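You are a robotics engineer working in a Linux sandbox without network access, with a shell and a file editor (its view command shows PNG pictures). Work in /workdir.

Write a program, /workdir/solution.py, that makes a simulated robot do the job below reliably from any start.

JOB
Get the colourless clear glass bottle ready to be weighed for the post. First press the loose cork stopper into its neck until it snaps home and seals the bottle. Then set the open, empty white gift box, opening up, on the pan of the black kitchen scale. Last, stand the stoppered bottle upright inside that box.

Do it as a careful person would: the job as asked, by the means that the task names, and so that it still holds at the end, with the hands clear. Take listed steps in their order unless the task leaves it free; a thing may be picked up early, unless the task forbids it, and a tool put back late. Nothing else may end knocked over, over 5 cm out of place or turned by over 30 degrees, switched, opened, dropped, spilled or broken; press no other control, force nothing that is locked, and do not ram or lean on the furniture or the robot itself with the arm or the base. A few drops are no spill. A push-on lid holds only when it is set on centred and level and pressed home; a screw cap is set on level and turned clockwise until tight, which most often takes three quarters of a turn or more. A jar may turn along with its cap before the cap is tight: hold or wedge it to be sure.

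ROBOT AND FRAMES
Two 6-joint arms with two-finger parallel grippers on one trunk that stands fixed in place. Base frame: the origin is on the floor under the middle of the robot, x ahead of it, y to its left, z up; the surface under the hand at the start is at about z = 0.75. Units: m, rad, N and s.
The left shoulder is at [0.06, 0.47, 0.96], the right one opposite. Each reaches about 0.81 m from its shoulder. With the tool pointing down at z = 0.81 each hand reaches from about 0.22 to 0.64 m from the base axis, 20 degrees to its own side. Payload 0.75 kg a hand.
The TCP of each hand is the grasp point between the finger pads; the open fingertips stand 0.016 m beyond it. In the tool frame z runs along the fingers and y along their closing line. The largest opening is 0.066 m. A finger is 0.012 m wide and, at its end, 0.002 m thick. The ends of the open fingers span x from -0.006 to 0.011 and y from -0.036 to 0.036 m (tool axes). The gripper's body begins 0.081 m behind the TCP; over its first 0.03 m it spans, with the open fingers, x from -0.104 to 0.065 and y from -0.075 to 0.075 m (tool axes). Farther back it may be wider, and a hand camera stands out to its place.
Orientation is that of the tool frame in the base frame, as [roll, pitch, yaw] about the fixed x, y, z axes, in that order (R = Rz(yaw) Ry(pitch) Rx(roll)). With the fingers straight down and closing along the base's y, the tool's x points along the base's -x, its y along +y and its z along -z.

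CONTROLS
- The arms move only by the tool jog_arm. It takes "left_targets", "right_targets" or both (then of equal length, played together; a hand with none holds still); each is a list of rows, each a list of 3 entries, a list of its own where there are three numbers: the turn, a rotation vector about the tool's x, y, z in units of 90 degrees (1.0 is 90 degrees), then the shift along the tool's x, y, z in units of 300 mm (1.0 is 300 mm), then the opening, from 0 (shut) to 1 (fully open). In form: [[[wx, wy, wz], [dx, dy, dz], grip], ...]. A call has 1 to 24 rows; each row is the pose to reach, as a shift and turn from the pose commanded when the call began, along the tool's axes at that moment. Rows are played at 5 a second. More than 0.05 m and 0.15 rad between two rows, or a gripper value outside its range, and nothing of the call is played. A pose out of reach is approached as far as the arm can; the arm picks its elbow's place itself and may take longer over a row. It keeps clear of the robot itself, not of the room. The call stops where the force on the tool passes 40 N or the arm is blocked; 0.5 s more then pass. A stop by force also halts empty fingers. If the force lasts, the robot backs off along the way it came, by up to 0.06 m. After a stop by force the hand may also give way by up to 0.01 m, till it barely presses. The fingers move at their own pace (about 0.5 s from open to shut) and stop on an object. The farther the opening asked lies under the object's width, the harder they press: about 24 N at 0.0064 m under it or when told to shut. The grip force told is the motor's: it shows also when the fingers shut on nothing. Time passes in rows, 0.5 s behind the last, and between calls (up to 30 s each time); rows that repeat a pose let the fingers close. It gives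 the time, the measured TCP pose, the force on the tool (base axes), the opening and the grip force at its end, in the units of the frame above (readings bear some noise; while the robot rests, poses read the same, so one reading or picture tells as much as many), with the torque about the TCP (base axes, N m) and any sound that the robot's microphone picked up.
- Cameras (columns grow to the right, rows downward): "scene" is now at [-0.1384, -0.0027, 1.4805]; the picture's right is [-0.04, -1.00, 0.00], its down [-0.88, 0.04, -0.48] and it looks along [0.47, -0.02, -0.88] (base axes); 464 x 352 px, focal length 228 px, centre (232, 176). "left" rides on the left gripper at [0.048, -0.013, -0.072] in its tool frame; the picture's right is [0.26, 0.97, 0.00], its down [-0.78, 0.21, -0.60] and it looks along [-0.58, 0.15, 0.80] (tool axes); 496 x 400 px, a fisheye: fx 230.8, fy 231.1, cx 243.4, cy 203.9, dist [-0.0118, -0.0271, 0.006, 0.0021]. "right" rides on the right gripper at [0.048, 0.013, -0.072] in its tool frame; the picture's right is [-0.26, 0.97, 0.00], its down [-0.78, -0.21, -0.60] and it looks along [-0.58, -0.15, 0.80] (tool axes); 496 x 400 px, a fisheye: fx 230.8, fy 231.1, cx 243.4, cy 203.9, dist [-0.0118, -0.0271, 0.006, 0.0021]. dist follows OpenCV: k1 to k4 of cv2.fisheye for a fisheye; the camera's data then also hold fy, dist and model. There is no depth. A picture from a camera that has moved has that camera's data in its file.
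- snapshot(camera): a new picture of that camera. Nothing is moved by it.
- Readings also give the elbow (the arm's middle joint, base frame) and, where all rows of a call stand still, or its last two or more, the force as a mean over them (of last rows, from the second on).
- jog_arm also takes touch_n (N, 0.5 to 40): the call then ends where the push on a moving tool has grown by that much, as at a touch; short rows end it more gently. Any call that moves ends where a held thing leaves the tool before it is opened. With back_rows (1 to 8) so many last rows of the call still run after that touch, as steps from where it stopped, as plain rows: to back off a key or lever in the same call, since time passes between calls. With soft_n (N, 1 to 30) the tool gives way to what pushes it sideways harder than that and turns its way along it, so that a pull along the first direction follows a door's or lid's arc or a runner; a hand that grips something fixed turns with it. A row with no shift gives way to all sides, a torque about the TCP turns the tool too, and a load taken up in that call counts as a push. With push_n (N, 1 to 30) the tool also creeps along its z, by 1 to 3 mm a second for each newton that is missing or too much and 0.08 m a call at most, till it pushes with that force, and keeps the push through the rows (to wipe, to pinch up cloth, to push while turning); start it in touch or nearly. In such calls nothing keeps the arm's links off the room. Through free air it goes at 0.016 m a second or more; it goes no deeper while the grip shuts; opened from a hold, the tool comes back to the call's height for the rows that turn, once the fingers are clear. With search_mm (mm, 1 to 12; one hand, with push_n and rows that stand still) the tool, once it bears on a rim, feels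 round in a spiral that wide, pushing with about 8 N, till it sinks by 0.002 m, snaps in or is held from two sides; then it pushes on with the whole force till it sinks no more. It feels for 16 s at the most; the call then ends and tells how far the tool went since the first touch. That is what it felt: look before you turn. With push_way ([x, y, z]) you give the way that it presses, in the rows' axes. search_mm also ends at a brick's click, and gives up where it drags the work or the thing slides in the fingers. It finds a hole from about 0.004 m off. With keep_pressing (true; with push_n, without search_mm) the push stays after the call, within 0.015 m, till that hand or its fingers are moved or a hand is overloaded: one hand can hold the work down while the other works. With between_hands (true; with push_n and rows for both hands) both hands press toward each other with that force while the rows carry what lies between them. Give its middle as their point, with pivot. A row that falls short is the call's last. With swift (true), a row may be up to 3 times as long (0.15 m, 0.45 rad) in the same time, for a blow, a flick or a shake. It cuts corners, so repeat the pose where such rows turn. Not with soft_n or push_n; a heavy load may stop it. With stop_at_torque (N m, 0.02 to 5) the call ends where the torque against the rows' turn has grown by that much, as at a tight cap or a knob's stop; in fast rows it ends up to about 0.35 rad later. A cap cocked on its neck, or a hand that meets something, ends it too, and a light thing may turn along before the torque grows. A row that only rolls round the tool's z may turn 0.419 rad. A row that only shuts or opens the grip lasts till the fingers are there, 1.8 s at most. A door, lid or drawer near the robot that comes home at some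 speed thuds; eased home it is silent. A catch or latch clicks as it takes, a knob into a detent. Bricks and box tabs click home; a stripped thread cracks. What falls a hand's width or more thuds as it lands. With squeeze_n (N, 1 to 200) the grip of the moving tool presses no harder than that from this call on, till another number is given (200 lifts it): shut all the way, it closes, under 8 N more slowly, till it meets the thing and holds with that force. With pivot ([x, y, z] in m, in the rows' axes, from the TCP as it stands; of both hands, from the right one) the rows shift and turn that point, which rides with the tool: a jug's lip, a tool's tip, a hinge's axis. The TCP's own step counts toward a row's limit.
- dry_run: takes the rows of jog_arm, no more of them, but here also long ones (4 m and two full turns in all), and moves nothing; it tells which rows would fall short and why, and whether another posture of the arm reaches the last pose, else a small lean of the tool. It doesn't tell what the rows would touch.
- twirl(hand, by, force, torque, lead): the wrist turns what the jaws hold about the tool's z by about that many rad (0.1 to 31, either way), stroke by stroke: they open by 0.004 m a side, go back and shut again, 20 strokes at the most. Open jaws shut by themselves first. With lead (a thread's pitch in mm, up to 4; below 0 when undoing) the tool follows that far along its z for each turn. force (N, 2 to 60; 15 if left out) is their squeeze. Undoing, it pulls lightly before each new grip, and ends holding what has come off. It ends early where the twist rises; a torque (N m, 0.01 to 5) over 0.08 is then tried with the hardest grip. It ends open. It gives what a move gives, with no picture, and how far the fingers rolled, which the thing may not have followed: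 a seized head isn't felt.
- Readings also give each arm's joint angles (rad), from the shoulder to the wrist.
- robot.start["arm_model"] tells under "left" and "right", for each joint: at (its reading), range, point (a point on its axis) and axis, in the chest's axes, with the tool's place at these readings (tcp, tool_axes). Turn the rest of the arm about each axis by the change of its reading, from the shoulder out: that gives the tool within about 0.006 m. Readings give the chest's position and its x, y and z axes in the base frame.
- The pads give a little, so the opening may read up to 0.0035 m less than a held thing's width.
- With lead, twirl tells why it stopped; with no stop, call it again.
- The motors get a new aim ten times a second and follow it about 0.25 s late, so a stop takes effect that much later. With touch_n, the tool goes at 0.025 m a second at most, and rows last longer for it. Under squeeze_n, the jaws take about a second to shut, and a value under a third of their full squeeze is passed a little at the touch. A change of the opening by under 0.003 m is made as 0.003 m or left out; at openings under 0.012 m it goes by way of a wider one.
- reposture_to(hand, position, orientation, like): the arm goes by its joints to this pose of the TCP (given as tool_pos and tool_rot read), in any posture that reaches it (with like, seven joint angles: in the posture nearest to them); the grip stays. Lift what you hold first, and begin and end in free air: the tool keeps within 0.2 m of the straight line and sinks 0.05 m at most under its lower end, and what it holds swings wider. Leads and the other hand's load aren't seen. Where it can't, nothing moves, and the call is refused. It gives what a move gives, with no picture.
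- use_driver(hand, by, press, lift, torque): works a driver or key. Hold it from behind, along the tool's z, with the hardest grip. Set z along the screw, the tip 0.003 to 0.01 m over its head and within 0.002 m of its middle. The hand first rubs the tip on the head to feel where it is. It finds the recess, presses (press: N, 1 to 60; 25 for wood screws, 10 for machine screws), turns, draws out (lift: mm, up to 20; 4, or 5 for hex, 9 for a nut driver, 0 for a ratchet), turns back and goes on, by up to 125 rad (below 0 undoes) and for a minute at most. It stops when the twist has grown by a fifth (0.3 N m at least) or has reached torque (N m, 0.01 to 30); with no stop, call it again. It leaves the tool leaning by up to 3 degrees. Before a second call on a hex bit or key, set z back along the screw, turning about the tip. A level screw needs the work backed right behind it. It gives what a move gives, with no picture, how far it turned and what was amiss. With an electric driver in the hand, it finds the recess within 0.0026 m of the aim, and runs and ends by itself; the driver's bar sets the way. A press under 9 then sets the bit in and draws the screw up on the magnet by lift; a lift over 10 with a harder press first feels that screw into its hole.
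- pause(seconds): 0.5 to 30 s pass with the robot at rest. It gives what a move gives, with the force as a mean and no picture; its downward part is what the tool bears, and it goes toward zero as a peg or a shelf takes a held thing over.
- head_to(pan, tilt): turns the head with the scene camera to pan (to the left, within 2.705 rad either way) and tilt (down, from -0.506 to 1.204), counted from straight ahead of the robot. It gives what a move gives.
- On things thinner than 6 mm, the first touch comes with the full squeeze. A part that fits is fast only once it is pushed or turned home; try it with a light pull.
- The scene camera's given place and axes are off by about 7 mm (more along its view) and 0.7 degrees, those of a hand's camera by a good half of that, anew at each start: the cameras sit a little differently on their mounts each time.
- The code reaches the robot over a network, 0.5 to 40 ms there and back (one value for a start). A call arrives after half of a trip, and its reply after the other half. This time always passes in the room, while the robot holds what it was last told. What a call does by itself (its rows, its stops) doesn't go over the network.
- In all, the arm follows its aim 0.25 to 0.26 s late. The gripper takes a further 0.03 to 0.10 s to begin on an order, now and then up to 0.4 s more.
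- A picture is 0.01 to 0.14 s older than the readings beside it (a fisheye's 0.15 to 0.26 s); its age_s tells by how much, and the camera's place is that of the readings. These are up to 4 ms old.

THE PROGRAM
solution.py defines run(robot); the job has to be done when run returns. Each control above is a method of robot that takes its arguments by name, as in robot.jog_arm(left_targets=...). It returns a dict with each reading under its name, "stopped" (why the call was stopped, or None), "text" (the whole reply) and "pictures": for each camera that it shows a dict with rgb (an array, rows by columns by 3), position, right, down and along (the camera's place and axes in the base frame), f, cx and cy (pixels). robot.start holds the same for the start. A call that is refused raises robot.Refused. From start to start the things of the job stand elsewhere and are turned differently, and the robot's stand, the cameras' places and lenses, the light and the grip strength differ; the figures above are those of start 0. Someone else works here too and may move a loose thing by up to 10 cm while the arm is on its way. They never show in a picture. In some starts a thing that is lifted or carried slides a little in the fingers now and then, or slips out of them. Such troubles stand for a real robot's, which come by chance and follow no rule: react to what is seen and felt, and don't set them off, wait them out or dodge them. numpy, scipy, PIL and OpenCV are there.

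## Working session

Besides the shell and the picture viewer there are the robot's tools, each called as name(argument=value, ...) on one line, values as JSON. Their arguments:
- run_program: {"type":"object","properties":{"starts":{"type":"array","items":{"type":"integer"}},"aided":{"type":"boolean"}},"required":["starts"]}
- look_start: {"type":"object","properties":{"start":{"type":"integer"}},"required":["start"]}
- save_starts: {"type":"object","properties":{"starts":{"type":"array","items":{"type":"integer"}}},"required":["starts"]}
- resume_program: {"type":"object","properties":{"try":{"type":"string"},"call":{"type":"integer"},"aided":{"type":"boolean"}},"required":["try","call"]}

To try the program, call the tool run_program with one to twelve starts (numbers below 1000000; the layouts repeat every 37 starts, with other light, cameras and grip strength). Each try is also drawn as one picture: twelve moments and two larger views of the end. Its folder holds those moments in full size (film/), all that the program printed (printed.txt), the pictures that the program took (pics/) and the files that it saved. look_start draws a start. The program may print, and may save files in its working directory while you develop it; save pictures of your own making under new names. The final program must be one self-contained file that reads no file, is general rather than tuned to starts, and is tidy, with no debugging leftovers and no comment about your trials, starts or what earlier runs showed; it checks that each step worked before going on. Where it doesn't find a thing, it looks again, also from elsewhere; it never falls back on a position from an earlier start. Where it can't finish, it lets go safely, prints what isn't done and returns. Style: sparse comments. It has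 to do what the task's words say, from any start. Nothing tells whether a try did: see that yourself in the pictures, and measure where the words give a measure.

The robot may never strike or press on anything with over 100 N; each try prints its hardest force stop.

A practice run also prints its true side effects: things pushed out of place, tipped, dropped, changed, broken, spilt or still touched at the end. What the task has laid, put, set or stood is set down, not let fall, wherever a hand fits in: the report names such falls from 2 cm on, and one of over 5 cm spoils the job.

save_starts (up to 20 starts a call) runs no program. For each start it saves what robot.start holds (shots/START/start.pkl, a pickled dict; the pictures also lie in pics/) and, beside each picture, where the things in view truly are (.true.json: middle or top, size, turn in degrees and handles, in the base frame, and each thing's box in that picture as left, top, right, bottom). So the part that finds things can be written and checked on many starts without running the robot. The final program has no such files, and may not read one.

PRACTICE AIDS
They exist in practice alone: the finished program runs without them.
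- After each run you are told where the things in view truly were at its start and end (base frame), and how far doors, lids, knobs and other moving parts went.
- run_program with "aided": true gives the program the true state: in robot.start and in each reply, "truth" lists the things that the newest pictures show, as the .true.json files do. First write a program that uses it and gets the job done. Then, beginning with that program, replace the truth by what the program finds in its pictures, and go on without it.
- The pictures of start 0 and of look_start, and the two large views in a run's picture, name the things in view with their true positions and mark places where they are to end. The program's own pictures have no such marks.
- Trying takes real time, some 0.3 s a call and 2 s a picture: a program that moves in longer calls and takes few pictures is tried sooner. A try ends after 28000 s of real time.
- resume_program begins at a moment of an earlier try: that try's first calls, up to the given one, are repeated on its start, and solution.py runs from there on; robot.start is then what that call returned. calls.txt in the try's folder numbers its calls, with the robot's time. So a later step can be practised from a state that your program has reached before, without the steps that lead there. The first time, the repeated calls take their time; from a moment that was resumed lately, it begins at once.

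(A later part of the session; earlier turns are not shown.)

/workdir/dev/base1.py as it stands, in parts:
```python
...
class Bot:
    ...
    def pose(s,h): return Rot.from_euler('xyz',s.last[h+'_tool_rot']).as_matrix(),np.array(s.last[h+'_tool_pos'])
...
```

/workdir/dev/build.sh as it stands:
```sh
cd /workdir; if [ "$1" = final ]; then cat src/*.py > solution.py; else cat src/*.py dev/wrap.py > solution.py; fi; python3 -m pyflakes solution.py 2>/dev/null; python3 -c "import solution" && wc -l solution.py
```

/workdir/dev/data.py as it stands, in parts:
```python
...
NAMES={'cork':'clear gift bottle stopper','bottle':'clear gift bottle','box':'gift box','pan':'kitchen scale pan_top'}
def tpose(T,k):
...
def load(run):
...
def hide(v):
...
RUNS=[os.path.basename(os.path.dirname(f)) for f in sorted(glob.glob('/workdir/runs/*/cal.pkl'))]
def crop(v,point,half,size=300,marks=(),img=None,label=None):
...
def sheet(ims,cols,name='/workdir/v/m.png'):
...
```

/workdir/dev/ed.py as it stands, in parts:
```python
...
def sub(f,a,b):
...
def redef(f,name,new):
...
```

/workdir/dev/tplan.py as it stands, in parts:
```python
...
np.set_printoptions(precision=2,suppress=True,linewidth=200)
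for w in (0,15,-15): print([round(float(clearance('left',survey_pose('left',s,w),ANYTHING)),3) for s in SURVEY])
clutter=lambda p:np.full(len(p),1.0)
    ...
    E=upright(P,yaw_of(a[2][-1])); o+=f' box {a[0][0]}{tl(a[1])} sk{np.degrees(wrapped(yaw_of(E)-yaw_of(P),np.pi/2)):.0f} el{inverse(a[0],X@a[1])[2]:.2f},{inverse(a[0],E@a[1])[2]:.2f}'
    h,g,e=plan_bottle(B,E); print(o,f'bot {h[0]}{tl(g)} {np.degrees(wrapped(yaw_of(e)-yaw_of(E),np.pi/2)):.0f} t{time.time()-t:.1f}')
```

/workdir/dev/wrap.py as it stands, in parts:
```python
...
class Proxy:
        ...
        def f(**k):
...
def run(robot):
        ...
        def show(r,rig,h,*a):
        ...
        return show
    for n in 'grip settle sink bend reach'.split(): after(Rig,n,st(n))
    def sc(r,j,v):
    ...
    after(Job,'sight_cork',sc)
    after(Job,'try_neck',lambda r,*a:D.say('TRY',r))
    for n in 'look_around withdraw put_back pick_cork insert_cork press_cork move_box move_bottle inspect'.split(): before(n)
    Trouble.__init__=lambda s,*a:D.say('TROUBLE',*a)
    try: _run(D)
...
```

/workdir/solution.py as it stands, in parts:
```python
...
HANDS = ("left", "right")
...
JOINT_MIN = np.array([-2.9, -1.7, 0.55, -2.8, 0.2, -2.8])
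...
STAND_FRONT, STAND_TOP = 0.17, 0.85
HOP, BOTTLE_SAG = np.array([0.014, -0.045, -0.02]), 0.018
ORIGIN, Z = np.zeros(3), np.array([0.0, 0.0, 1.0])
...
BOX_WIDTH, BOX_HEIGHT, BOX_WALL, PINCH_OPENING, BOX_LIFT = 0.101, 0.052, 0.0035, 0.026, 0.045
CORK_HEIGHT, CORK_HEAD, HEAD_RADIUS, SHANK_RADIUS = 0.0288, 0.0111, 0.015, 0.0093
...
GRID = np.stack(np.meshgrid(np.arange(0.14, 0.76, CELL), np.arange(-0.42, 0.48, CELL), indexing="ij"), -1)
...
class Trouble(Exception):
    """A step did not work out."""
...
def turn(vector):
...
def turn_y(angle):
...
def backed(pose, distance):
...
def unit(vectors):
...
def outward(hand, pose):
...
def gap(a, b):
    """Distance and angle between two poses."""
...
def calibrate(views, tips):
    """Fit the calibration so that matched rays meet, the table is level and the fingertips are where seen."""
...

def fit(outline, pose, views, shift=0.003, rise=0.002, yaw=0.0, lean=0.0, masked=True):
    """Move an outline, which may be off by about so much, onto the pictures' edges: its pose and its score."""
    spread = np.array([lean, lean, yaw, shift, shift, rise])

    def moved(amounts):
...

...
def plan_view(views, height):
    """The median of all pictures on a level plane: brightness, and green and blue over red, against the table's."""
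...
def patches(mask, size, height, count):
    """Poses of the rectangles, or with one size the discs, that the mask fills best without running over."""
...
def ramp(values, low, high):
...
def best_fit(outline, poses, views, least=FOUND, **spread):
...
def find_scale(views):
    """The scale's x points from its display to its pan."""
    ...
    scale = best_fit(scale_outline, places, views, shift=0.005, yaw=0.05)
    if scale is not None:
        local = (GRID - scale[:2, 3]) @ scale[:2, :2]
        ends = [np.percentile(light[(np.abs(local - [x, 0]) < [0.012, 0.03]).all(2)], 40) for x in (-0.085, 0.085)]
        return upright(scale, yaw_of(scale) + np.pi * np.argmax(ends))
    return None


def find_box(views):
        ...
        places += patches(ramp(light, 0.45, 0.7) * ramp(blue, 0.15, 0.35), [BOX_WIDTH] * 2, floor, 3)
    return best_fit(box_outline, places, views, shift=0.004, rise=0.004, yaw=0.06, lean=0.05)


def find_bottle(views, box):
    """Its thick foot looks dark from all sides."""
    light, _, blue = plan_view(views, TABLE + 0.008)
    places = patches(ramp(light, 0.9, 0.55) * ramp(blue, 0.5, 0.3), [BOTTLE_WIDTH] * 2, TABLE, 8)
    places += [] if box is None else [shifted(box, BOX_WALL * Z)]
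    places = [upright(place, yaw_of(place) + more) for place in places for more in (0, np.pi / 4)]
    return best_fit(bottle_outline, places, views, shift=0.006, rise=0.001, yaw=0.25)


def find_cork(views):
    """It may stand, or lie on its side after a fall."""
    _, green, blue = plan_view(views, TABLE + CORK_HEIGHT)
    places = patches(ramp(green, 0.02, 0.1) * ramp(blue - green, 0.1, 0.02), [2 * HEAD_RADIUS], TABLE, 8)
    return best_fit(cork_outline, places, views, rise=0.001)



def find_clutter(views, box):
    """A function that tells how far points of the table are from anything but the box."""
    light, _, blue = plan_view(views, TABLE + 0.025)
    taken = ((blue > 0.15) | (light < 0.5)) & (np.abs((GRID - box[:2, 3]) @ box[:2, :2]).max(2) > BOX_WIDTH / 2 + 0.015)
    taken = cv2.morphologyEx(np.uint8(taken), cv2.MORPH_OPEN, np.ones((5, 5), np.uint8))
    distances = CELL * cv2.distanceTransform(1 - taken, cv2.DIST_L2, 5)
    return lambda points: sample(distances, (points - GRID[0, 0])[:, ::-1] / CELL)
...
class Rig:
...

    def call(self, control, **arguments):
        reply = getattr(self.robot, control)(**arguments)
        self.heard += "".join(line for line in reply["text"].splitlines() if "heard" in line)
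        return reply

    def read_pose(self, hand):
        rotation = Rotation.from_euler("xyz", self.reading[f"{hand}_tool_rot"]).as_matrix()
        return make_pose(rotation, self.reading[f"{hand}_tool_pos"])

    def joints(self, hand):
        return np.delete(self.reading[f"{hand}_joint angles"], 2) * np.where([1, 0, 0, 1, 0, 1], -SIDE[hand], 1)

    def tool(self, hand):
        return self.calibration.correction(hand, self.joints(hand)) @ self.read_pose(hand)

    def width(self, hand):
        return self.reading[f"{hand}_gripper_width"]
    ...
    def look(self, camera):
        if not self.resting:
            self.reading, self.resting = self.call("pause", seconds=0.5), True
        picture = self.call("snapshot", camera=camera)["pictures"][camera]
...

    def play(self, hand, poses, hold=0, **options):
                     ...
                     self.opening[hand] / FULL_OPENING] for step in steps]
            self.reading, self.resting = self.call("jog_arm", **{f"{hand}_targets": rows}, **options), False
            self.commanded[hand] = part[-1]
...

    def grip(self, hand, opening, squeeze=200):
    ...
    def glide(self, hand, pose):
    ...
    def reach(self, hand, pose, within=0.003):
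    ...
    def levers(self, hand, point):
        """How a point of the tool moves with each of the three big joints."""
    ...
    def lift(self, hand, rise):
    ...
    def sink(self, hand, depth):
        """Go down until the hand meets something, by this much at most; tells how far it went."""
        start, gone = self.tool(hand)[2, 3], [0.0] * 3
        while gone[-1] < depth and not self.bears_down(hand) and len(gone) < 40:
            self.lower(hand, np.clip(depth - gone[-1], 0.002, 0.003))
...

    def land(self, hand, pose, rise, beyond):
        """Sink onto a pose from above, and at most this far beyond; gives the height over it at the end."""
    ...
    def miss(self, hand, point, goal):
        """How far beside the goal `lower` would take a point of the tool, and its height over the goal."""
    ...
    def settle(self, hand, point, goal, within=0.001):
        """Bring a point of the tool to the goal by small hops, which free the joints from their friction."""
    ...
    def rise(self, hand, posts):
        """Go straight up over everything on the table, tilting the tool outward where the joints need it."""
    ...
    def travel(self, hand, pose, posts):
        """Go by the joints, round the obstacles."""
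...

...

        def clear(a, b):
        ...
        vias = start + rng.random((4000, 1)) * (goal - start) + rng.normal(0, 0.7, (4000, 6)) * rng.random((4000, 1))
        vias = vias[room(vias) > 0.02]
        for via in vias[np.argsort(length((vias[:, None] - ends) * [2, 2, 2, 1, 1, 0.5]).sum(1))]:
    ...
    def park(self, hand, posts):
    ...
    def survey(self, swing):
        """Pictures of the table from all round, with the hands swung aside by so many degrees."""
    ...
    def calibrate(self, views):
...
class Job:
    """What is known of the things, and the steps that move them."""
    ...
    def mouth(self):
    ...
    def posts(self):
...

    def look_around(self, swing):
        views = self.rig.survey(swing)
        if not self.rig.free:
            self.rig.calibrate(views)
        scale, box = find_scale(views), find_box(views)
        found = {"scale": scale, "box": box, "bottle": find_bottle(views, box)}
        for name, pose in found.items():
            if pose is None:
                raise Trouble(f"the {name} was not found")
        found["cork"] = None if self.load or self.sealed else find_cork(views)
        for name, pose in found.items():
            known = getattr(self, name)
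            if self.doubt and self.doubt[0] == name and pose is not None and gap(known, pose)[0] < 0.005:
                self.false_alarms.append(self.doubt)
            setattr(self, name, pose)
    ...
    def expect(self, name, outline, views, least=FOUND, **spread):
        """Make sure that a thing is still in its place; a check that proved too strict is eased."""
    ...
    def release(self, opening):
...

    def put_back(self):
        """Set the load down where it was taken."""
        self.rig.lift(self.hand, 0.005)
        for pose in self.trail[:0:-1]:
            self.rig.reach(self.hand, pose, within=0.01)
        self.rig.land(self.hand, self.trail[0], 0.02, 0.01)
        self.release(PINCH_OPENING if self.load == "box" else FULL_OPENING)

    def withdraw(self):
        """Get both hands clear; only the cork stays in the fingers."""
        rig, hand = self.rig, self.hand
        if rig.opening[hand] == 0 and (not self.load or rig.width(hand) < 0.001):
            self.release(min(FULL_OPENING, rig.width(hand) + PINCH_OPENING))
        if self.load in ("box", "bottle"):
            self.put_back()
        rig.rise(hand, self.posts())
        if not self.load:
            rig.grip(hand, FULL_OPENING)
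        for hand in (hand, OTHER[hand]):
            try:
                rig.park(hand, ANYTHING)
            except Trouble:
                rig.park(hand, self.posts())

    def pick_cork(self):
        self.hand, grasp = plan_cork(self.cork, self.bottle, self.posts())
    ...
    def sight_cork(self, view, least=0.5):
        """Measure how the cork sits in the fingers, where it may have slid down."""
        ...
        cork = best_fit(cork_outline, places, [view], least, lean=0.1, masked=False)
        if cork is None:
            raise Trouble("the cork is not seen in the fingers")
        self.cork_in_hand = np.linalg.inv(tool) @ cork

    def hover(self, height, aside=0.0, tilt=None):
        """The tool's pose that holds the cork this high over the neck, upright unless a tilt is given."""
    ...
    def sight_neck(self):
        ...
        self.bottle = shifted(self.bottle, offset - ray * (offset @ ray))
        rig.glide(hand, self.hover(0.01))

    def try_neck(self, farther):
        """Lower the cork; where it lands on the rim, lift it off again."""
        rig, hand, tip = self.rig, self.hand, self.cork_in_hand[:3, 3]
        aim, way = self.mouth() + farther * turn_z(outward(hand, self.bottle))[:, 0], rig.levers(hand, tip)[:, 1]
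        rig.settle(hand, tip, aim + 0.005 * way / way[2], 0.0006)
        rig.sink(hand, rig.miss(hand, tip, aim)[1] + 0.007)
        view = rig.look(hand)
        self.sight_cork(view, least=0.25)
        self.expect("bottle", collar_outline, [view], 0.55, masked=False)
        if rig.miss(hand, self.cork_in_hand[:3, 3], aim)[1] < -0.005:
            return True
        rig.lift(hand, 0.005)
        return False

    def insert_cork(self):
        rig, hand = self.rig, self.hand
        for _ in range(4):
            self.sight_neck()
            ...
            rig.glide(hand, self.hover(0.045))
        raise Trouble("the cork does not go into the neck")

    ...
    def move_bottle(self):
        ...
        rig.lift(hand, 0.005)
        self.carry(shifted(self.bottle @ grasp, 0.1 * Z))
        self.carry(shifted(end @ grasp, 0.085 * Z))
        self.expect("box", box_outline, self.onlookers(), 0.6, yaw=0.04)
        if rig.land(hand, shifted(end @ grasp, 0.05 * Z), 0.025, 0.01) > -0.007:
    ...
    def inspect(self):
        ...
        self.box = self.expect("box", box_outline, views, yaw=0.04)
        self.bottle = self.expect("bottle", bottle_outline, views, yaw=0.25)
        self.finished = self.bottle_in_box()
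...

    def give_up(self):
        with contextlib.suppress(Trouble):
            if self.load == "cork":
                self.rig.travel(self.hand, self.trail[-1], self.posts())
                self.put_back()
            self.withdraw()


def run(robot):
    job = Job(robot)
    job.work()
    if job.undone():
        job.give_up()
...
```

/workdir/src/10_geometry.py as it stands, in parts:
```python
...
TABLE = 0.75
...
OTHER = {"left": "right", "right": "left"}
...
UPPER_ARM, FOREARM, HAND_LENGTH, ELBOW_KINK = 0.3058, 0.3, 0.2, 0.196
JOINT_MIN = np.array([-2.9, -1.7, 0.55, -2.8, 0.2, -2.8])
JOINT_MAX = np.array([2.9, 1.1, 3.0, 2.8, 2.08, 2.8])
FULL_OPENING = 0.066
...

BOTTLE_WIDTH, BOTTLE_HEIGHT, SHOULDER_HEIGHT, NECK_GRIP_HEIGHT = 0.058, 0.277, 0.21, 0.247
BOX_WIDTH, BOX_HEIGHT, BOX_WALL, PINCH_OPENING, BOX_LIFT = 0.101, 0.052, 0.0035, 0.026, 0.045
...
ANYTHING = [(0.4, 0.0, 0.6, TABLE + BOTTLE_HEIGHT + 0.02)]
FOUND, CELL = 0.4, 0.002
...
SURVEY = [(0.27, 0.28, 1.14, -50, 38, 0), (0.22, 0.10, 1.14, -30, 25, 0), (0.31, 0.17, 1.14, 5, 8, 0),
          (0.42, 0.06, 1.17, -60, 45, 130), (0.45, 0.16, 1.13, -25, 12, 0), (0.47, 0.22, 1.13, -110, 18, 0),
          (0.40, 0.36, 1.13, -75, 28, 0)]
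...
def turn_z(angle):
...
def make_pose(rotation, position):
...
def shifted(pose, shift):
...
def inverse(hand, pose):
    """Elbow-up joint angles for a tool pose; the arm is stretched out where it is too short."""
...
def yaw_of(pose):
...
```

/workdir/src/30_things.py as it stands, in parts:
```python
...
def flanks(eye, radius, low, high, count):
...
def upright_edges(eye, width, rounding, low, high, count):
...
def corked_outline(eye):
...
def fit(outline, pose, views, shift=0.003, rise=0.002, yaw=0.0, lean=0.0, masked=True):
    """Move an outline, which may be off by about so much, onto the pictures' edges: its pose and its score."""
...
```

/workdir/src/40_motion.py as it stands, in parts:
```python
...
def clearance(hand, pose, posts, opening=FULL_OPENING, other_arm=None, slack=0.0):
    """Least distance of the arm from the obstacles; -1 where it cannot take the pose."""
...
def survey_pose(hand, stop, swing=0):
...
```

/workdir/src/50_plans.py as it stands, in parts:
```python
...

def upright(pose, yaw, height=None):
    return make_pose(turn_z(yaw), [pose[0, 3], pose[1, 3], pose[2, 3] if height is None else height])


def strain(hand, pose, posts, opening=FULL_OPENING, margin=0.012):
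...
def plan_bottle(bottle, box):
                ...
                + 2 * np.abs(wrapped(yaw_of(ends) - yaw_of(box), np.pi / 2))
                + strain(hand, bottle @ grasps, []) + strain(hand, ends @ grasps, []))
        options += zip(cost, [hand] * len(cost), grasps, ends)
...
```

```bash
cd /workdir
python3 - <<'E'
exec(open('dev/ed.py').read())
sub(G,"-1.7, 0.55, -2.8","-1.7, 0.76, -2.8")
sub(G,"(0.45, 0.16, 1.13, -25, 12, 0), (0.47, 0.22, 1.13, -110, 18, 0)","(0.43, 0.17, 1.13, -25, 14, 0), (0.43, 0.23, 1.13, -105, 18, 0)")
redef(P,'strain','''
def strain(hand, pose, posts, opening=FULL_OPENING, margin=0.012, bend=1.0):
    """The cost of a pose for being near obstacles, or so stretched that the elbow's friction reads as a force."""
    room, q = clearance(hand, pose, posts, opening), inverse(hand, pose)
    return (np.where(room > margin, 0.04 / np.clip(room, margin, 0.04), np.inf)
            + 20 * np.maximum(0, bend - q[..., 2]) ** 2 + 2 * np.maximum(0, 0.5 - q[..., 4]))
''')
sub(P,"+ strain(hand, bottle @ grasps, []) + strain(hand, ends @ grasps, []))","""+ sum(strain(hand, upright(place, yaw_of(place), height) @ grasps, [], bend=1.3)
                      for place in (bottle, ends) for height in (TABLE, TABLE + BOTTLE_LIFT)) / 2)""")
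redef(P,'upright','''
def upright(pose, yaw, height=None):
    return make_pose(turn_z(yaw), pose[..., :3, 3] if height is None else np.where(Z, height, pose[..., :3, 3]))
''')
sub(G,"BOTTLE_WIDTH, BOTTLE_HEIGHT, SHOULDER_HEIGHT, NECK_GRIP_HEIGHT = 0.058, 0.277, 0.21, 0.247","BOTTLE_WIDTH, BOTTLE_HEIGHT, SHOULDER_HEIGHT, NECK_GRIP_HEIGHT, BOTTLE_LIFT = 0.058, 0.277, 0.21, 0.247, 0.105")
s=open('dev/tplan.py').read()
s=s.replace("for w in (0,15,-15): print([round(float(clearance('left',survey_pose('left',s,w),ANYTHING)),3) for s in SURVEY])","for w in (0,15,25): print([(round(float(clearance('left',survey_pose('left',s,w),ANYTHING)),3),round(float(inverse('left',survey_pose('left',s,w))[2]),2)) for s in SURVEY])")
s=s.replace(" t{time.time()-t:.1f}"," el{inverse(h,shifted(B@g,.105*Z))[2]:.2f},{inverse(h,shifted(e@g,.085*Z))[2]:.2f} t{time.time()-t:.0f}")
open('dev/tplan.py','w').write(s)
E
python3 dev/tplan.py
```

```text
[(0.079, 2.0), (0.078, 1.41), (0.077, 1.18), (0.091, 1.16), (0.067, 0.93), (0.068, 0.99), (0.068, 1.56)]
[(0.079, 2.0), (0.078, 1.34), (0.077, 1.15), (0.091, 1.18), (0.067, 0.9), (0.068, 1.08), (0.068, 1.63)]
[(0.079, 1.98), (0.078, 1.28), (0.077, 1.13), (0.091, 1.15), (0.067, 0.86), (0.068, 1.13), (0.068, 1.67)]
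0 cork l44 0.024 press l0 box r10 sk0 el0.98,2.02 bot r50 -2 el1.24,1.90 t0
1 cork l35 0.013 press l0 box r10 sk0 el1.12,2.02 bot l60 -2 el1.91,1.10 t0
2 cork l20 0.065 press l15 box r40 sk0 el0.93,2.03 bot r40 2 el1.33,1.53 t0
3 cork l20 0.048 press l5 box l50 sk-15 el0.99,0.93 bot r50 0 el1.29,1.66 t0
4 cork l47 0.022 press l0 box r40 sk0 el0.90,1.49 bot r50 2 el1.17,1.90 t0
5 cork l20 0.073 press l0 box l40 sk0 el1.06,1.03 bot r40 -3 el1.27,1.53 t0
6 cork l41 0.008 press l0 box r20 sk0 el0.97,1.98 bot l80 -1 el1.97,1.21 t0
7 cork l38 0.013 press l0 box r10 sk0 el0.98,1.88 bot l80 -2 el1.89,1.25 t0
8 cork l41 0.035 press l10 relay l30 [0.52 0.04] box r40 sk0 el0.94,1.62 bot r60 -1 el1.24,1.65 t0
9 cork l41 0.019 press l5 box r20 sk0 el0.90,1.98 bot l80 -4 el2.02,1.25 t0
10 cork l35 0.028 press l10 box r50 sk0 el0.88,2.25 bot r70 -2 el1.27,1.94 t0
11 cork l47 0.027 press l10 box r30 sk0 el0.95,1.93 bot l80 3 el1.76,1.10 t0
12 cork l47 0.026 press l0 box r40 sk0 el0.96,2.16 bot r50 2 el1.13,1.82 t0
13 cork l20 0.025 press l10 box r40 sk0 el0.89,1.82 bot r50 -0 el1.35,1.77 t0
14 cork l20 0.043 press l0 box r50 sk0 el1.02,2.10 bot r50 0 el1.21,1.60 t0
15 cork l20 0.062 press l0 box l30 sk0 el1.77,0.93 bot r50 -0 el1.36,1.66 t0
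16 cork l20 0.047 press l5 box r30 sk0 el0.88,2.04 bot r40 -1 el1.33,1.67 t0
17 cork l20 0.085 press l15 box r50 sk0 el1.04,2.05 bot r40 2 el1.40,1.55 t0
18 cork l26 0.060 press r15 relay l10 [0.44 0.02] box r20 sk0 el0.98,1.79 bot r40 1 el1.49,1.77 t0
19 cork l14 0.038 press l5 relay l10 [0.47 0.1 ] box r40 sk0 el0.80,1.48 bot r50 3 el1.09,1.52 t0
20 cork l20 0.038 press l0 box r50 sk0 el0.89,2.22 bot r40 -1 el1.25,1.67 t0
21 cork l14 0.043 press l10 box r50 sk0 el0.95,1.91 bot r50 -0 el1.46,1.74 t0
22 cork l44 0.028 press l0 box r50 sk0 el0.90,2.00 bot l60 0 el2.28,1.21 t0
23 cork l20 0.031 press l0 box l50 sk0 el1.35,0.99 bot l80 -4 el2.41,1.21 t0
24 cork l20 0.043 press l10 relay l10 [0.5  0.08] box r40 sk0 el0.94,1.74 bot r50 1 el1.15,1.69 t0
25 cork l35 0.029 press l0 box l50 sk-15 el0.88,0.93 bot l70 2 el2.34,1.34 t0
26 cork l20 0.040 press l10 relay l10 [0.51 0.1 ] box r50 sk0 el0.95,1.59 bot r50 -2 el1.14,1.46 t0
27 cork l20 0.040 press l0 box r30 sk0 el0.97,1.83 bot r50 1 el1.29,1.74 t0
28 cork l35 0.033 press l0 box r40 sk0 el1.06,2.00 bot r50 -1 el1.22,1.69 t0
29 cork l44 0.020 press l0 relay l30 [0.46 0.08] box r40 sk0 el1.17,2.07 bot l60 -1 el2.05,1.21 t0
30 cork l44 0.020 press l0 box r30 sk0 el1.01,2.08 bot r80 2 el1.28,2.16 t0
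31 cork l47 0.025 press l0 box r40 sk0 el0.91,1.86 bot r60 0 el1.22,1.93 t0
32 cork l29 0.031 press l15 box r20 sk0 el0.95,2.13 bot r40 -1 el1.36,1.77 t0
33 cork l20 0.048 press l15 box r30 sk0 el1.03,1.80 bot r60 0 el1.30,1.87 t0
34 cork l41 0.009 press l0 box r50 sk-0 el1.01,2.10 bot l70 -2 el2.24,1.30 t0
35 cork l20 0.062 press l0 box l50 sk15 el1.45,0.98 bot r50 3 el1.35,1.64 t0
36 cork l41 0.025 press l25 box r20 sk0 el1.07,1.98 bot r70 -2 el1.20,1.98 t0
```

```bash
cd /workdir && cat > dev/hb.py <<'E'
exec(open('dev/data.py').read())
ims=[]
for r in [r for r in RUNS if r.startswith('012')]:
    V=load(r); 
    for v in V:
        t=v.T.get(NAMES['bottle'])
        if t and t['centre'][2]>0.94 and v.camera!='scene':
            h=OTHER[v.camera]; print(r,v.n,t['centre'],t['tilt'],v.T[NAMES['box']]['centre'])
            s=[w for w in V if w.n==v.n-1][0]
            if len(ims)<8: ims+=[crop(s,t['centre'],70,300),crop(v,t['centre'],130,300)]
sheet(ims,4)
E
python3 dev/hb.py
```

```text
012_start0 266 [0.32, -0.131, 0.988] 1 [0.32, -0.131, 0.794]
012_start10 266 [0.371, -0.133, 0.989] 0 [0.371, -0.131, 0.794]
012_start15 219 [0.368, -0.084, 0.984] 1 [0.367, -0.083, 0.794]
012_start25 206 [0.368, -0.085, 0.985] 1 [0.369, -0.086, 0.794]
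012_start29 332 [0.368, -0.075, 0.978] 1 [0.369, -0.081, 0.794]
012_start36 268 [0.415, -0.18, 0.996] 1 [0.416, -0.181, 0.794]
012_start4 410 [0.321, -0.129, 0.977] 1 [0.32, -0.129, 0.794]
012_start6 345 [0.371, -0.13, 0.987] 0 [0.369, -0.132, 0.794]
```

View /workdir/v/m.png

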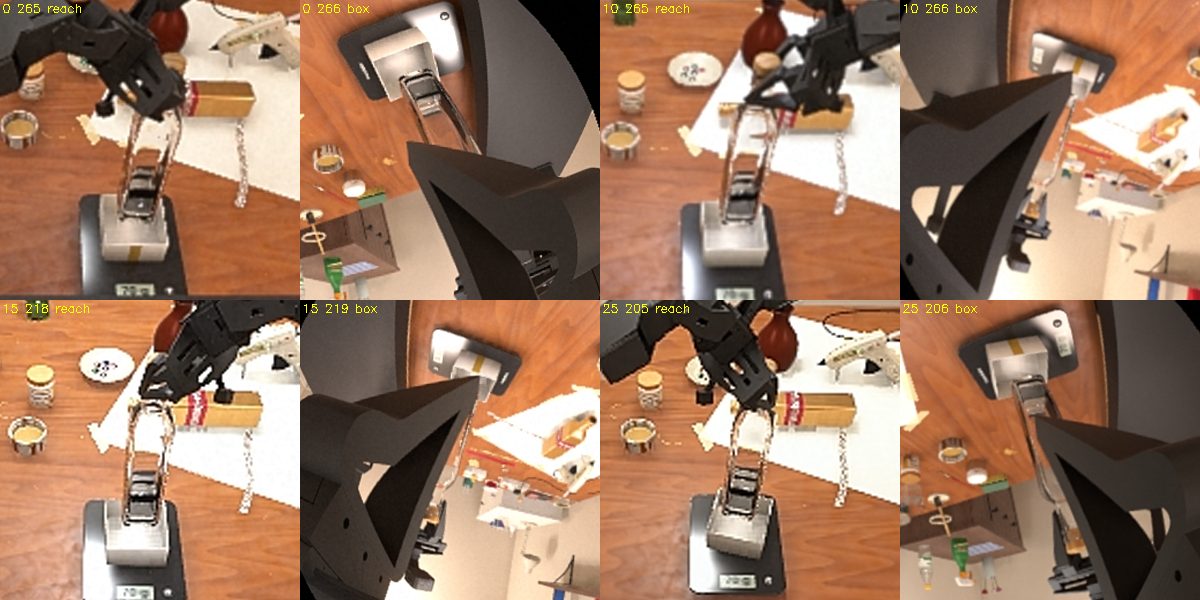

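```bash
cd /workdir && cat > dev/hb2.py <<'E'
exec(open('dev/data.py').read())
def boxed_outline(eye):
    return np.hstack([upright_edges(eye, BOTTLE_WIDTH, 0.005, 0.07, 0.18, 20), flanks(eye, 0.0135, 0.225, 0.257, 6), corked_outline(eye)[:, ::3]])
for r in RUNS:
    if r<'008' or r[:3]=='010': continue
    L=pickle.load(open(f'runs/{r}/log.pkl','rb')); mx={}
    for n,k,o in L:
        for t in o.get('truth',[]):
            for x in ('bottle','box'):
                if t['name']==NAMES[x] and 'tilt' in t: mx[x]=max(mx.get(x,0),t['tilt'])
    o=''
    if r>='009':
        V=load(r)[-3:]; B=tpose(V[-1].T,'bottle')
        if abs(B[2,3]-.772)<.004:
            o=[(f.__name__[:6],round(fit(f,B,V,yaw=.25)[1],2),round(max(fit(f,shifted(B,d),V,yaw=.25)[1] for d in ([.04,0,0],[0,.04,0],[0,-.04,0],[-.04,0,0],[.08,.08,0])),2)) for f in (bottle_outline,boxed_outline)]
    print(r,mx,o)
E
python3 dev/hb2.py | sed 's/np.float64//g'
```

```text
008_start1 {'bottle': 3, 'box': 2} 
008_start33 {'bottle': 2, 'box': 2} 
008_start35 {'bottle': 2, 'box': 3} 
008_start8 {'bottle': 3, 'box': 6} 
009_start3 {'bottle': 4, 'box': 3} [('bottle', (0.46), (0.39)), ('boxed_', (0.59), (0.41))]
011_start19 {'bottle': 2, 'box': 3} [('bottle', (0.58), (0.36)), ('boxed_', (0.65), (0.28))]
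012_start0 {'bottle': 1, 'box': 2} [('bottle', (0.62), (0.23)), ('boxed_', (0.74), (0.25))]
012_start10 {'bottle': 4, 'box': 3} [('bottle', (0.51), (0.3)), ('boxed_', (0.54), (0.23))]
012_start15 {'bottle': 2, 'box': 2} [('bottle', (0.43), (0.18)), ('boxed_', (0.56), (0.31))]
012_start25 {'bottle': 3, 'box': 3} 
012_start29 {'bottle': 2, 'box': 4} [('bottle', (0.46), (0.26)), ('boxed_', (0.59), (0.25))]
012_start36 {'bottle': 4, 'box': 2} [('bottle', (0.48), (0.28)), ('boxed_', (0.55), (0.11))]
012_start4 {'bottle': 3, 'box': 3} [('bottle', (0.75), (0.49)), ('boxed_', (0.63), (0.36))]
012_start6 {'bottle': 3, 'box': 3} 
```

```bash
cd /workdir && python3 - <<'E'
exec(open('dev/ed.py').read())
sub(G,"HOP, BOTTLE_SAG = np.array([0.014, -0.045, -0.02]), 0.018","HOP, CREEP, BOTTLE_SAG = np.array([0.014, -0.045, -0.02]), np.array([-0.001, -0.0005, 0]), 0.018")
redef(M,'call','''
    def call(self, control, **arguments):
        try:
            reply = getattr(self.robot, control)(**arguments)
        except self.robot.Refused as refusal:
            raise Trouble(f"{control} was refused ({refusal})") from refusal
        self.heard += "".join(line for line in reply["text"].splitlines() if "heard" in line)
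        return reply

    def act(self, control, **arguments):
        """A call with readings; a hand that is stopped in it is commanded to where it stands."""
        self.reading, self.resting = self.call(control, **arguments), control == "pause"
        for hand in HANDS:
            if f"{hand} hand" in (self.reading["stopped"] or ""):
                self.commanded[hand] = self.read_pose(hand)
''')
sub(M,"""self.reading, self.resting = self.call("pause", seconds=0.5), True""","""self.act("pause", seconds=0.5)""")
sub(M,"""self.reading, self.resting = self.call("jog_arm", **{f"{hand}_targets": rows}, **options), False""","""self.act("jog_arm", **{f"{hand}_targets": rows}, **options)""")
sub(M,"and len(gone) < 40:","and len(gone) < 20 + depth / 0.001:")
sub(M,"vias = vias[room(vias) > 0.02]","vias = vias[(room(vias) > 0.02) & (vias[:, 2] > JOINT_MIN[2])]")
sub(T,"def fit(outline,",'''def boxed_outline(eye):
    return np.hstack([upright_edges(eye, BOTTLE_WIDTH, 0.005, 0.07, 0.18, 20), flanks(eye, 0.0135, 0.225, 0.257, 6),
                      corked_outline(eye)[:, ::3]])


def fit(outline,''')
redef(T,'find_bottle','''
def find_bottle(views, box):
    """Its thick foot looks dark from all sides, unless the box hides it."""
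    light, _, blue = plan_view(views, TABLE + 0.008)
    on_table = patches(ramp(light, 0.9, 0.55) * ramp(blue, 0.5, 0.3), [BOTTLE_WIDTH] * 2, TABLE, 8)
    for outline, places in ((bottle_outline, on_table), (boxed_outline, [shifted(box, BOX_WALL * Z)])):
        places = [upright(place, yaw_of(place) + more) for place in places for more in (0, np.pi / 4)]
        bottle = best_fit(outline, places, views, shift=0.006, rise=0.001, yaw=0.25)
        if bottle is not None:
            return bottle
    raise Trouble("the bottle was not found")
''')
sub(T,'''    if scale is not None:
        local = (GRID - scale[:2, 3]) @ scale[:2, :2]
        ends = [np.percentile(light[(np.abs(local - [x, 0]) < [0.012, 0.03]).all(2)], 40) for x in (-0.085, 0.085)]
        return upright(scale, yaw_of(scale) + np.pi * np.argmax(ends))
    return None
''','''    if scale is None:
        raise Trouble("the scale was not found")
    local = (GRID - scale[:2, 3]) @ scale[:2, :2]
    ends = [np.percentile(light[(np.abs(local - [x, 0]) < [0.012, 0.03]).all(2)], 40) for x in (-0.085, 0.085)]
    return upright(scale, yaw_of(scale) + np.pi * np.argmax(ends))
''')
sub(T,'''    return best_fit(box_outline, places, views, shift=0.004, rise=0.004, yaw=0.06, lean=0.05)
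''','''    box = best_fit(box_outline, places, views, shift=0.004, rise=0.004, yaw=0.06, lean=0.05)
    if box is None:
        raise Trouble("the box was not found")
    return box
''')
redef(T,'find_cork','''
def find_cork(views):
    """It may stand, or lie on its side after a fall; None if it is not on the table."""
    def places(height):
        _, green, blue = plan_view(views, TABLE + height)
        return patches(ramp(green, 0.02, 0.1) * ramp(blue - green, 0.1, 0.02), [2 * HEAD_RADIUS], TABLE, 8)

    cork = best_fit(cork_outline, places(CORK_HEIGHT), views, rise=0.001)
    if cork is None:
        on_side = make_pose(turn_y(1.26), [-0.017, 0, 0.0085])
        lying = [upright(place, yaw) @ on_side for place in places(0.02) for yaw in np.radians(range(0, 360, 45))]
        cork = best_fit(cork_outline, lying, views, rise=0.003, lean=(0.25, 0.03))
    return cork
''')
sub(T,"spread = np.array([lean, lean, yaw, shift, shift, rise])","spread = np.r_[np.ones(2) * lean, yaw, shift, shift, rise]")
s=open(T).read().replace("\n\n\n\n","\n\n\n"); open(T,'w').write(s)
redef(J,'look_around','''
    def look_around(self, swing):
        views = self.rig.survey(swing)
        if not self.rig.free:
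            self.rig.calibrate(views)
        box = find_box(views)
        found = {"scale": find_scale(views), "box": box, "bottle": find_bottle(views, box),
                 "cork": None if self.load or self.sealed else find_cork(views)}
        for name, pose in found.items():
            if self.doubt and self.doubt[0] == name and pose is not None and gap(getattr(self, name), pose)[0] < 0.005:
                self.false_alarms.append(self.doubt)
            setattr(self, name, pose)
        self.clutter, self.doubt = find_clutter(views, box), None
''')
redef(J,'put_back','''
    def put_back(self):
        """Set the load, if it is still in the fingers, down where it was taken."""
        rig, hand = self.rig, self.hand
        if self.load and rig.width(hand) > 0.001:
            rig.lift(hand, 0.005)
            if self.load == "cork":
                rig.rise(hand, self.posts())
                rig.travel(hand, self.trail[-1], self.posts())
            for pose in self.trail[:0:-1]:
                rig.reach(hand, pose, within=0.01)
                self.trail.pop()
            rig.land(hand, self.trail[0], 0.02, 0.01)
        self.load = None
''')
redef(J,'withdraw','''
    def withdraw(self):
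        """Get both hands clear; only the cork stays in the fingers."""
        rig, hand = self.rig, self.hand
        if self.load != "cork" or rig.width(hand) < 0.001:
            self.put_back()
            if rig.opening[hand] == 0:
                self.release(min(FULL_OPENING, rig.width(hand) + PINCH_OPENING))
        rig.rise(hand, self.posts())
        if not self.load:
            rig.grip(hand, FULL_OPENING)
        for hand in (hand, OTHER[hand]):
            try:
                rig.park(hand, ANYTHING)
            except Trouble:
                rig.park(hand, self.posts())
''')
sub(J,'''        if cork is None:
            raise Trouble("the cork is not seen''','''        if cork is None:
            self.put_back()
            raise Trouble("the cork is not seen''')
sub(J,'''        rig.glide(hand, self.hover(0.01))
''','')
redef(J,'try_neck','''
    def try_neck(self, farther):
        """Lower the cork; where it lands on the rim, lift it off again."""
        rig, hand, tip = self.rig, self.hand, self.cork_in_hand[:3, 3]
        rig.glide(hand, self.hover(0.01))
        aim = self.mouth() + turn_z(outward(hand, self.bottle)) @ ([farther, 0, 0] - CREEP)
        way = rig.levers(hand, tip)[:, 1]
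        rig.settle(hand, tip, aim + 0.005 * way / way[2], 0.0006)
        rig.sink(hand, rig.miss(hand, tip, aim)[1] + 0.007)
        view = rig.look(hand)
        self.expect("bottle", collar_outline, [view], 0.55, masked=False)
        self.sight_cork(view, least=0.25)
        if rig.miss(hand, self.cork_in_hand[:3, 3], aim)[1] < -0.004:
            return True
        rig.lift(hand, 0.005)
        return False
''')
sub(J,'''        raise Trouble("the cork does not go into''','''        self.put_back()
        raise Trouble("the cork does not go into''')
sub(J,'''self.expect("bottle", bottle_outline, views, yaw=0.25)''','''self.expect("bottle", boxed_outline, views, yaw=0.25)''')
sub(J,'''        self.carry(shifted(self.bottle @ grasp, 0.1 * Z))
        self.carry(shifted(end @ grasp, 0.085 * Z))
''','''        for place in (self.bottle, end):
            self.carry(upright(place, yaw_of(place), TABLE + BOTTLE_LIFT) @ grasp)
''')
redef(J,'give_up','''
    def give_up(self):
        """Set the load down, in its old place or else right below, and get clear."""
        with contextlib.suppress(Trouble):
            self.put_back()
        with contextlib.suppress(Trouble):
            if self.load:
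                self.load = None
                self.rig.sink(self.hand, 0.4)
        with contextlib.suppress(Trouble):
            self.withdraw()
''')
open('dev/build.sh','w').write('''cd /workdir; if [ "$1" = final ]; then cat src/*.py > solution.py; else cat src/*.py $1 dev/wrap.py > solution.py; fi; python3 -m pyflakes solution.py 2>/dev/null; python3 -c "import solution" && wc -l solution.py
''')
open('dev/hook_drop.py','w').write('''

_carry, _dropped = Job.carry, set()
def carry(self, pose):
    rig, hand = self.rig, self.hand
    if self.load == "cork" and "cork" not in _dropped:
        _dropped.add("cork")
        now = rig.tool(hand)
        rng = np.random.default_rng(int(now[0, 3] * 1e6))
        rig.reach(hand, make_pose(turn(0.4 * unit(rng.normal(size=3) * [1, 1, 0])) @ now[:3, :3], backed(now, 0.035)[:3, 3]) if clearance(hand, now, self.posts()) > 0.045 else backed(now, 0.04), 0.006)
        rig.grip(hand, 0.05)
        rig.glide(hand, backed(now, 0.06))
        rig.grip(hand, 0.0)
    return _carry(self, pose)
Job.carry = carry
''')
E
cat > dev/fc.py <<'E'
# false scores of lying-cork hypotheses, bottle scores in later surveys
exec(open('dev/data.py').read())
from multiprocessing import Pool
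def go(r):
    V=[hide(v) for v in load(r)[:15]]; C=tpose(V[-1].T,'cork'); t=time.process_time()
    _, green, blue = plan_view(V, TABLE + .02); P=patches(ramp(green, 0.02, 0.1) * ramp(blue - green, 0.1, 0.02), [2 * HEAD_RADIUS], TABLE, 8)
    on_side = make_pose(turn_y(1.26), [-0.017, 0, 0.0085]); S={True:[0],False:[0]}
    for p in P:
        for yaw in np.radians(range(0,360,45)):
            q,s=fit(cork_outline,upright(p,yaw)@on_side,V,rise=.003,lean=(.25,.03))
            if s>.2: q,s=fit(cork_outline,q,V,rise=.003,lean=(.25,.03))
            S[bool(gap(p,C)[0]<.03)].append(s)
    return '%s %.2f/%.2f t%.0f'%(r[9:],np.nanmax(S[True]),np.nanmax(S[False]),time.process_time()-t)
cv2.setNumThreads(1)
with Pool(os.cpu_count()) as p: print(*p.map(go,[r for r in RUNS if r>'009']),sep=' | ')
E
nproc; sh dev/build.sh dev/hook_drop.py; OMP_NUM_THREADS=1 timeout 550 python3 dev/fc.py
```

```text
2
1349 solution.py
3 0.45/0.42 t17 | 0 0.30/0.22 t17 | 10 0.38/0.44 t19 | 19 0.35/0.14 t16 | 25 0.45/0.47 t16 | 36 0.40/0.41 t17 | 6 0.43/0.45 t16 | 19 0.35/0.14 t17 | 0 0.25/0.45 t17 | 10 0.37/0.42 t18 | 15 0.39/0.44 t17 | 25 0.46/0.45 t19 | 29 0.35/0.45 t16 | 36 0.37/0.43 t18 | 4 0.00/0.40 t15 | 6 0.46/0.43 t17
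```

```bash
cd /workdir && python3 - <<'E'
exec(open('dev/ed.py').read())
redef(T,'find_cork','''
def find_cork(views):
    """It may stand, or lie on its side after a fall; None if it is not on the table."""
    def places(height):
        _, green, blue = plan_view(views, TABLE + height)
        return patches(ramp(green, 0.02, 0.1) * ramp(blue - green, 0.1, 0.02), [2 * HEAD_RADIUS], TABLE, 8)

    standing, on_side = places(CORK_HEIGHT), make_pose(turn_y(1.26), [-0.017, 0, 0.0085])
    lying = [upright(place, yaw) @ on_side for place in places(0.02) for yaw in np.radians(range(0, 360, 45))]
    for poses, least, lean in ((standing, 0.55, 0), (lying, 0.55, (0.25, 0.03)), (standing, FOUND, 0)):
        cork = best_fit(cork_outline, poses, views, least, lean=lean)
        if cork is not None:
            return cork
    return None
''')
E
sed -n '/^def find_cork/,/^def find_clutter/p' src/30_things.py | tail -8
sh dev/build.sh dev/hook_drop.py
```

```text
    for poses, least, lean in ((standing, 0.55, 0), (lying, 0.55, (0.25, 0.03)), (standing, FOUND, 0)):
        cork = best_fit(cork_outline, poses, views, least, lean=lean)
        if cork is not None:
            return cork
    return None


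def find_clutter(views, box):
1350 solution.py
```

run_program(starts=[25,6,5,14], aided=true)

```text
start 25: the program ran to its end; ended at 407 s after 323 calls; force stops 0; side effects: none; picture: runs/013_start25/film.png
truly, at the start (base frame, m): clear gift bottle middle [0.242, 0.15, 0.888], turned 172.0 degrees; gift box middle [0.472, 0.177, 0.776], turned 148.0 degrees; kitchen scale pan top [0.368, -0.08, 0.768], turned -90.0 degrees; gift box top [0.472, 0.177, 0.754], turned 148.0 degrees; clear gift bottle stopper middle [0.32, 0.22, 0.764], turned -90.0 degrees; sponge middle [0.6, 0.4, 0.766]; dial middle [0.61, 0.255, 0.798], turned to 0.0 degrees (shut 0.0, open 355.0)
truly, at the end (base frame, m): clear gift bottle middle [0.377, -0.086, 0.91], turned 163.0 degrees; gift box middle [0.372, -0.086, 0.794], turned 165.0 degrees; kitchen scale pan top [0.368, -0.08, 0.768], turned -90.0 degrees; gift box top [0.372, -0.086, 0.772], turned 165.0 degrees; clear gift bottle stopper middle [0.377, -0.086, 1.047], turned -161.0 degrees; dial middle [0.61, 0.255, 0.798], turned to 0.0 degrees (shut 0.0, open 355.0); silver rhinestone strip middle [0.552, -0.32, 0.751], its own corners [[0.446, -0.283, 0.751], [0.442, -0.298, 0.751], [0.661, -0.349, 0.751], [0.665, -0.334, 0.751]], 100% lying open; sponge middle [0.6, 0.4, 0.766]; kitchen timer middle [0.61, 0.255, 0.767], turned -80.0 degrees; kitchen scale tare button middle [0.264, -0.135, 0.769], slid to -0.0 (shut 0.0, open 0.002)
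truly, parts that move: dial turns from 0 (shut) to 355 (open) degrees: 0 at the start, 0 to 0 on the way, 0 at the end; kitchen scale tare button slides from 0 (shut) to 2 (open) mm: -0 at the start, -0 to -0 on the way, -0 at the end
Looking again: the cork slipped out.
Done: the corked bottle stands in the box on the scale.

start 6: the program ran to its end; ended at 1486 s after 769 calls; force stops 0; side effects: clear bottle/cap tipped; picture: runs/013_start6/film.png
truly, at the start (base frame, m): clear gift bottle middle [0.393, 0.171, 0.888], turned -45.0 degrees; gift box middle [0.434, 0.033, 0.776], turned -17.0 degrees; kitchen scale pan top [0.368, -0.13, 0.768], turned -90.0 degrees; gift box top [0.434, 0.033, 0.754], turned -17.0 degrees; clear gift bottle stopper middle [0.32, 0.17, 0.764], turned -90.0 degrees
truly, at the end (base frame, m): clear gift bottle middle [0.393, 0.171, 0.888], turned -45.0 degrees; gift box middle [0.434, 0.033, 0.776], turned -17.0 degrees; kitchen scale pan top [0.368, -0.13, 0.768], turned -90.0 degrees; gift box top [0.434, 0.033, 0.754], turned -17.0 degrees; silver rhinestone strip middle [0.552, -0.37, 0.751], its own corners [[0.446, -0.333, 0.751], [0.442, -0.348, 0.751], [0.661, -0.399, 0.751], [0.665, -0.384, 0.751]], 100% lying open; sponge middle [0.6, 0.35, 0.766]; dial middle [0.61, 0.205, 0.798], turned to 0.0 degrees (shut 0.0, open 355.0); kitchen scale tare button middle [0.264, -0.185, 0.769], slid to -0.0 (shut 0.0, open 0.002); kitchen scale middle [0.35, -0.13, 0.759], turned -90.0 degrees; clear gift bottle stopper middle [0.307, 0.138, 0.763], turned -122.0 degrees; kitchen timer middle [0.61, 0.205, 0.767], turned -80.0 degrees
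truly, parts that move: dial turns from 0 (shut) to 355 (open) degrees: 0 at the start, 0 to 0 on the way, 0 at the end; kitchen scale tare button slides from 0 (shut) to 2 (open) mm: -0 at the start, -0 to -0 on the way, -0 at the end
Looking again: the cork slipped out.
Looking again: neither hand can get at the cork.
Looking again: neither hand can get at the cork.
Looking again: neither hand can get at the cork.
Looking again: neither hand can get at the cork.
Looking again: neither hand can get at the cork.
Looking again: neither hand can get at the cork.
Looking again: neither hand can get at the cork.
Looking again: neither hand can get at the cork.
Looking again: neither hand can get at the cork.
Looking again: neither hand can get at the cork.
Looking again: neither hand can get at the cork.
Looking again: neither hand can get at the cork.
Looking again: neither hand can get at the cork.
Looking again: neither hand can get at the cork.
Not done: the cork is not pressed home; the box is not on the pan; the bottle was not seen standing in the box.

start 5: the program ran to its end; ended at 384 s after 310 calls; force stops 0; side effects: none; picture: runs/013_start5/film.png
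truly, at the start (base frame, m): clear gift bottle middle [0.227, 0.058, 0.888], turned -77.0 degrees; gift box middle [0.474, 0.112, 0.776], turned 166.0 degrees; kitchen scale pan top [0.368, -0.08, 0.768], turned -90.0 degrees; gift box top [0.474, 0.112, 0.754], turned 166.0 degrees; kitchen scale tare button middle [0.264, -0.135, 0.769], slid to -0.0 (shut 0.0, open 0.002); kitchen scale middle [0.35, -0.08, 0.759], turned -90.0 degrees; clear gift bottle stopper middle [0.32, 0.22, 0.764], turned -90.0 degrees
truly, at the end (base frame, m): clear gift bottle middle [0.37, -0.081, 0.91], turned -93.0 degrees; gift box middle [0.37, -0.083, 0.794], turned -180.0 degrees; kitchen scale pan top [0.368, -0.08, 0.768], turned -90.0 degrees; gift box top [0.37, -0.083, 0.772], turned -180.0 degrees; clear gift bottle stopper middle [0.37, -0.081, 1.047], turned -75.0 degrees; dial middle [0.61, 0.255, 0.798], turned to 0.0 degrees (shut 0.0, open 355.0); silver rhinestone strip middle [0.552, -0.32, 0.751], its own corners [[0.446, -0.283, 0.751], [0.442, -0.298, 0.751], [0.661, -0.349, 0.751], [0.665, -0.334, 0.751]], 100% lying open; sponge middle [0.6, 0.4, 0.766]; kitchen timer middle [0.61, 0.255, 0.767], turned -80.0 degrees; kitchen scale tare button middle [0.264, -0.135, 0.769], slid to -0.0 (shut 0.0, open 0.002)
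truly, parts that move: kitchen scale tare button slides from 0 (shut) to 2 (open) mm: -0 at the start, -0 to -0 on the way, -0 at the end; dial turns from 0 (shut) to 355 (open) degrees: 0 at the start, 0 to 0 on the way, 0 at the end
Looking again: the cork slipped out.
Done: the corked bottle stands in the box on the scale.

start 14: the program ran to its end; ended at 1295 s after 873 calls; force stops 0; side effects: clear bottle/cap tipped; clear bottle broken; picture: runs/013_start14/film.png
truly, at the start (base frame, m): clear gift bottle middle [0.271, 0.096, 0.888], turned 168.0 degrees; gift box middle [0.476, 0.092, 0.776], turned 93.0 degrees; kitchen scale pan top [0.368, -0.08, 0.768], turned -90.0 degrees; gift box top [0.476, 0.092, 0.754], turned 93.0 degrees; clear gift bottle stopper middle [0.32, 0.22, 0.764], turned -90.0 degrees; kitchen scale tare button middle [0.264, -0.135, 0.769], slid to -0.0 (shut 0.0, open 0.002); kitchen scale middle [0.35, -0.08, 0.759], turned -90.0 degrees
truly, at the end (base frame, m): clear gift bottle middle [7.784, -9.245, -59.878], turned -167.0 degrees; gift box middle [0.476, 0.092, 0.776], turned 93.0 degrees; kitchen scale pan top [0.368, -0.08, 0.768], turned -90.0 degrees; gift box top [0.476, 0.092, 0.754], turned 93.0 degrees; clear gift bottle stopper middle [0.354, 0.205, 0.763], turned -115.0 degrees; dial middle [0.61, 0.255, 0.798], turned to 0.0 degrees (shut 0.0, open 355.0); silver rhinestone strip middle [0.552, -0.32, 0.751], its own corners [[0.446, -0.283, 0.751], [0.442, -0.298, 0.751], [0.661, -0.349, 0.751], [0.665, -0.334, 0.751]], 100% lying open; sponge middle [0.6, 0.4, 0.766]; kitchen timer middle [0.61, 0.255, 0.767], turned -80.0 degrees; kitchen scale tare button middle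 [0.264, -0.135, 0.769], slid to -0.0 (shut 0.0, open 0.002)
truly, parts that move: kitchen scale tare button slides from 0 (shut) to 2 (open) mm: -0 at the start, -0 to -0 on the way, -0 at the end; dial turns from 0 (shut) to 355 (open) degrees: 0 at the start, 0 to 0 on the way, 0 at the end
Looking again: the cork slipped out.
Looking again: the bottle is not where it was.
Looking again: the bottle is not where it was.
Looking again: the bottle was not found.
Looking again: the bottle was not found.
Looking again: the bottle was not found.
Looking again: the bottle was not found.
Looking again: the bottle was not found.
Looking again: the bottle was not found.
Looking again: the bottle was not found.
Looking again: the bottle was not found.
Looking again: the bottle was not found.
Looking again: the bottle was not found.
Looking again: the bottle was not found.
Looking again: the bottle was not found.
Not done: the cork is not pressed home; the box is not on the pan; the bottle was not seen standing in the box.
```

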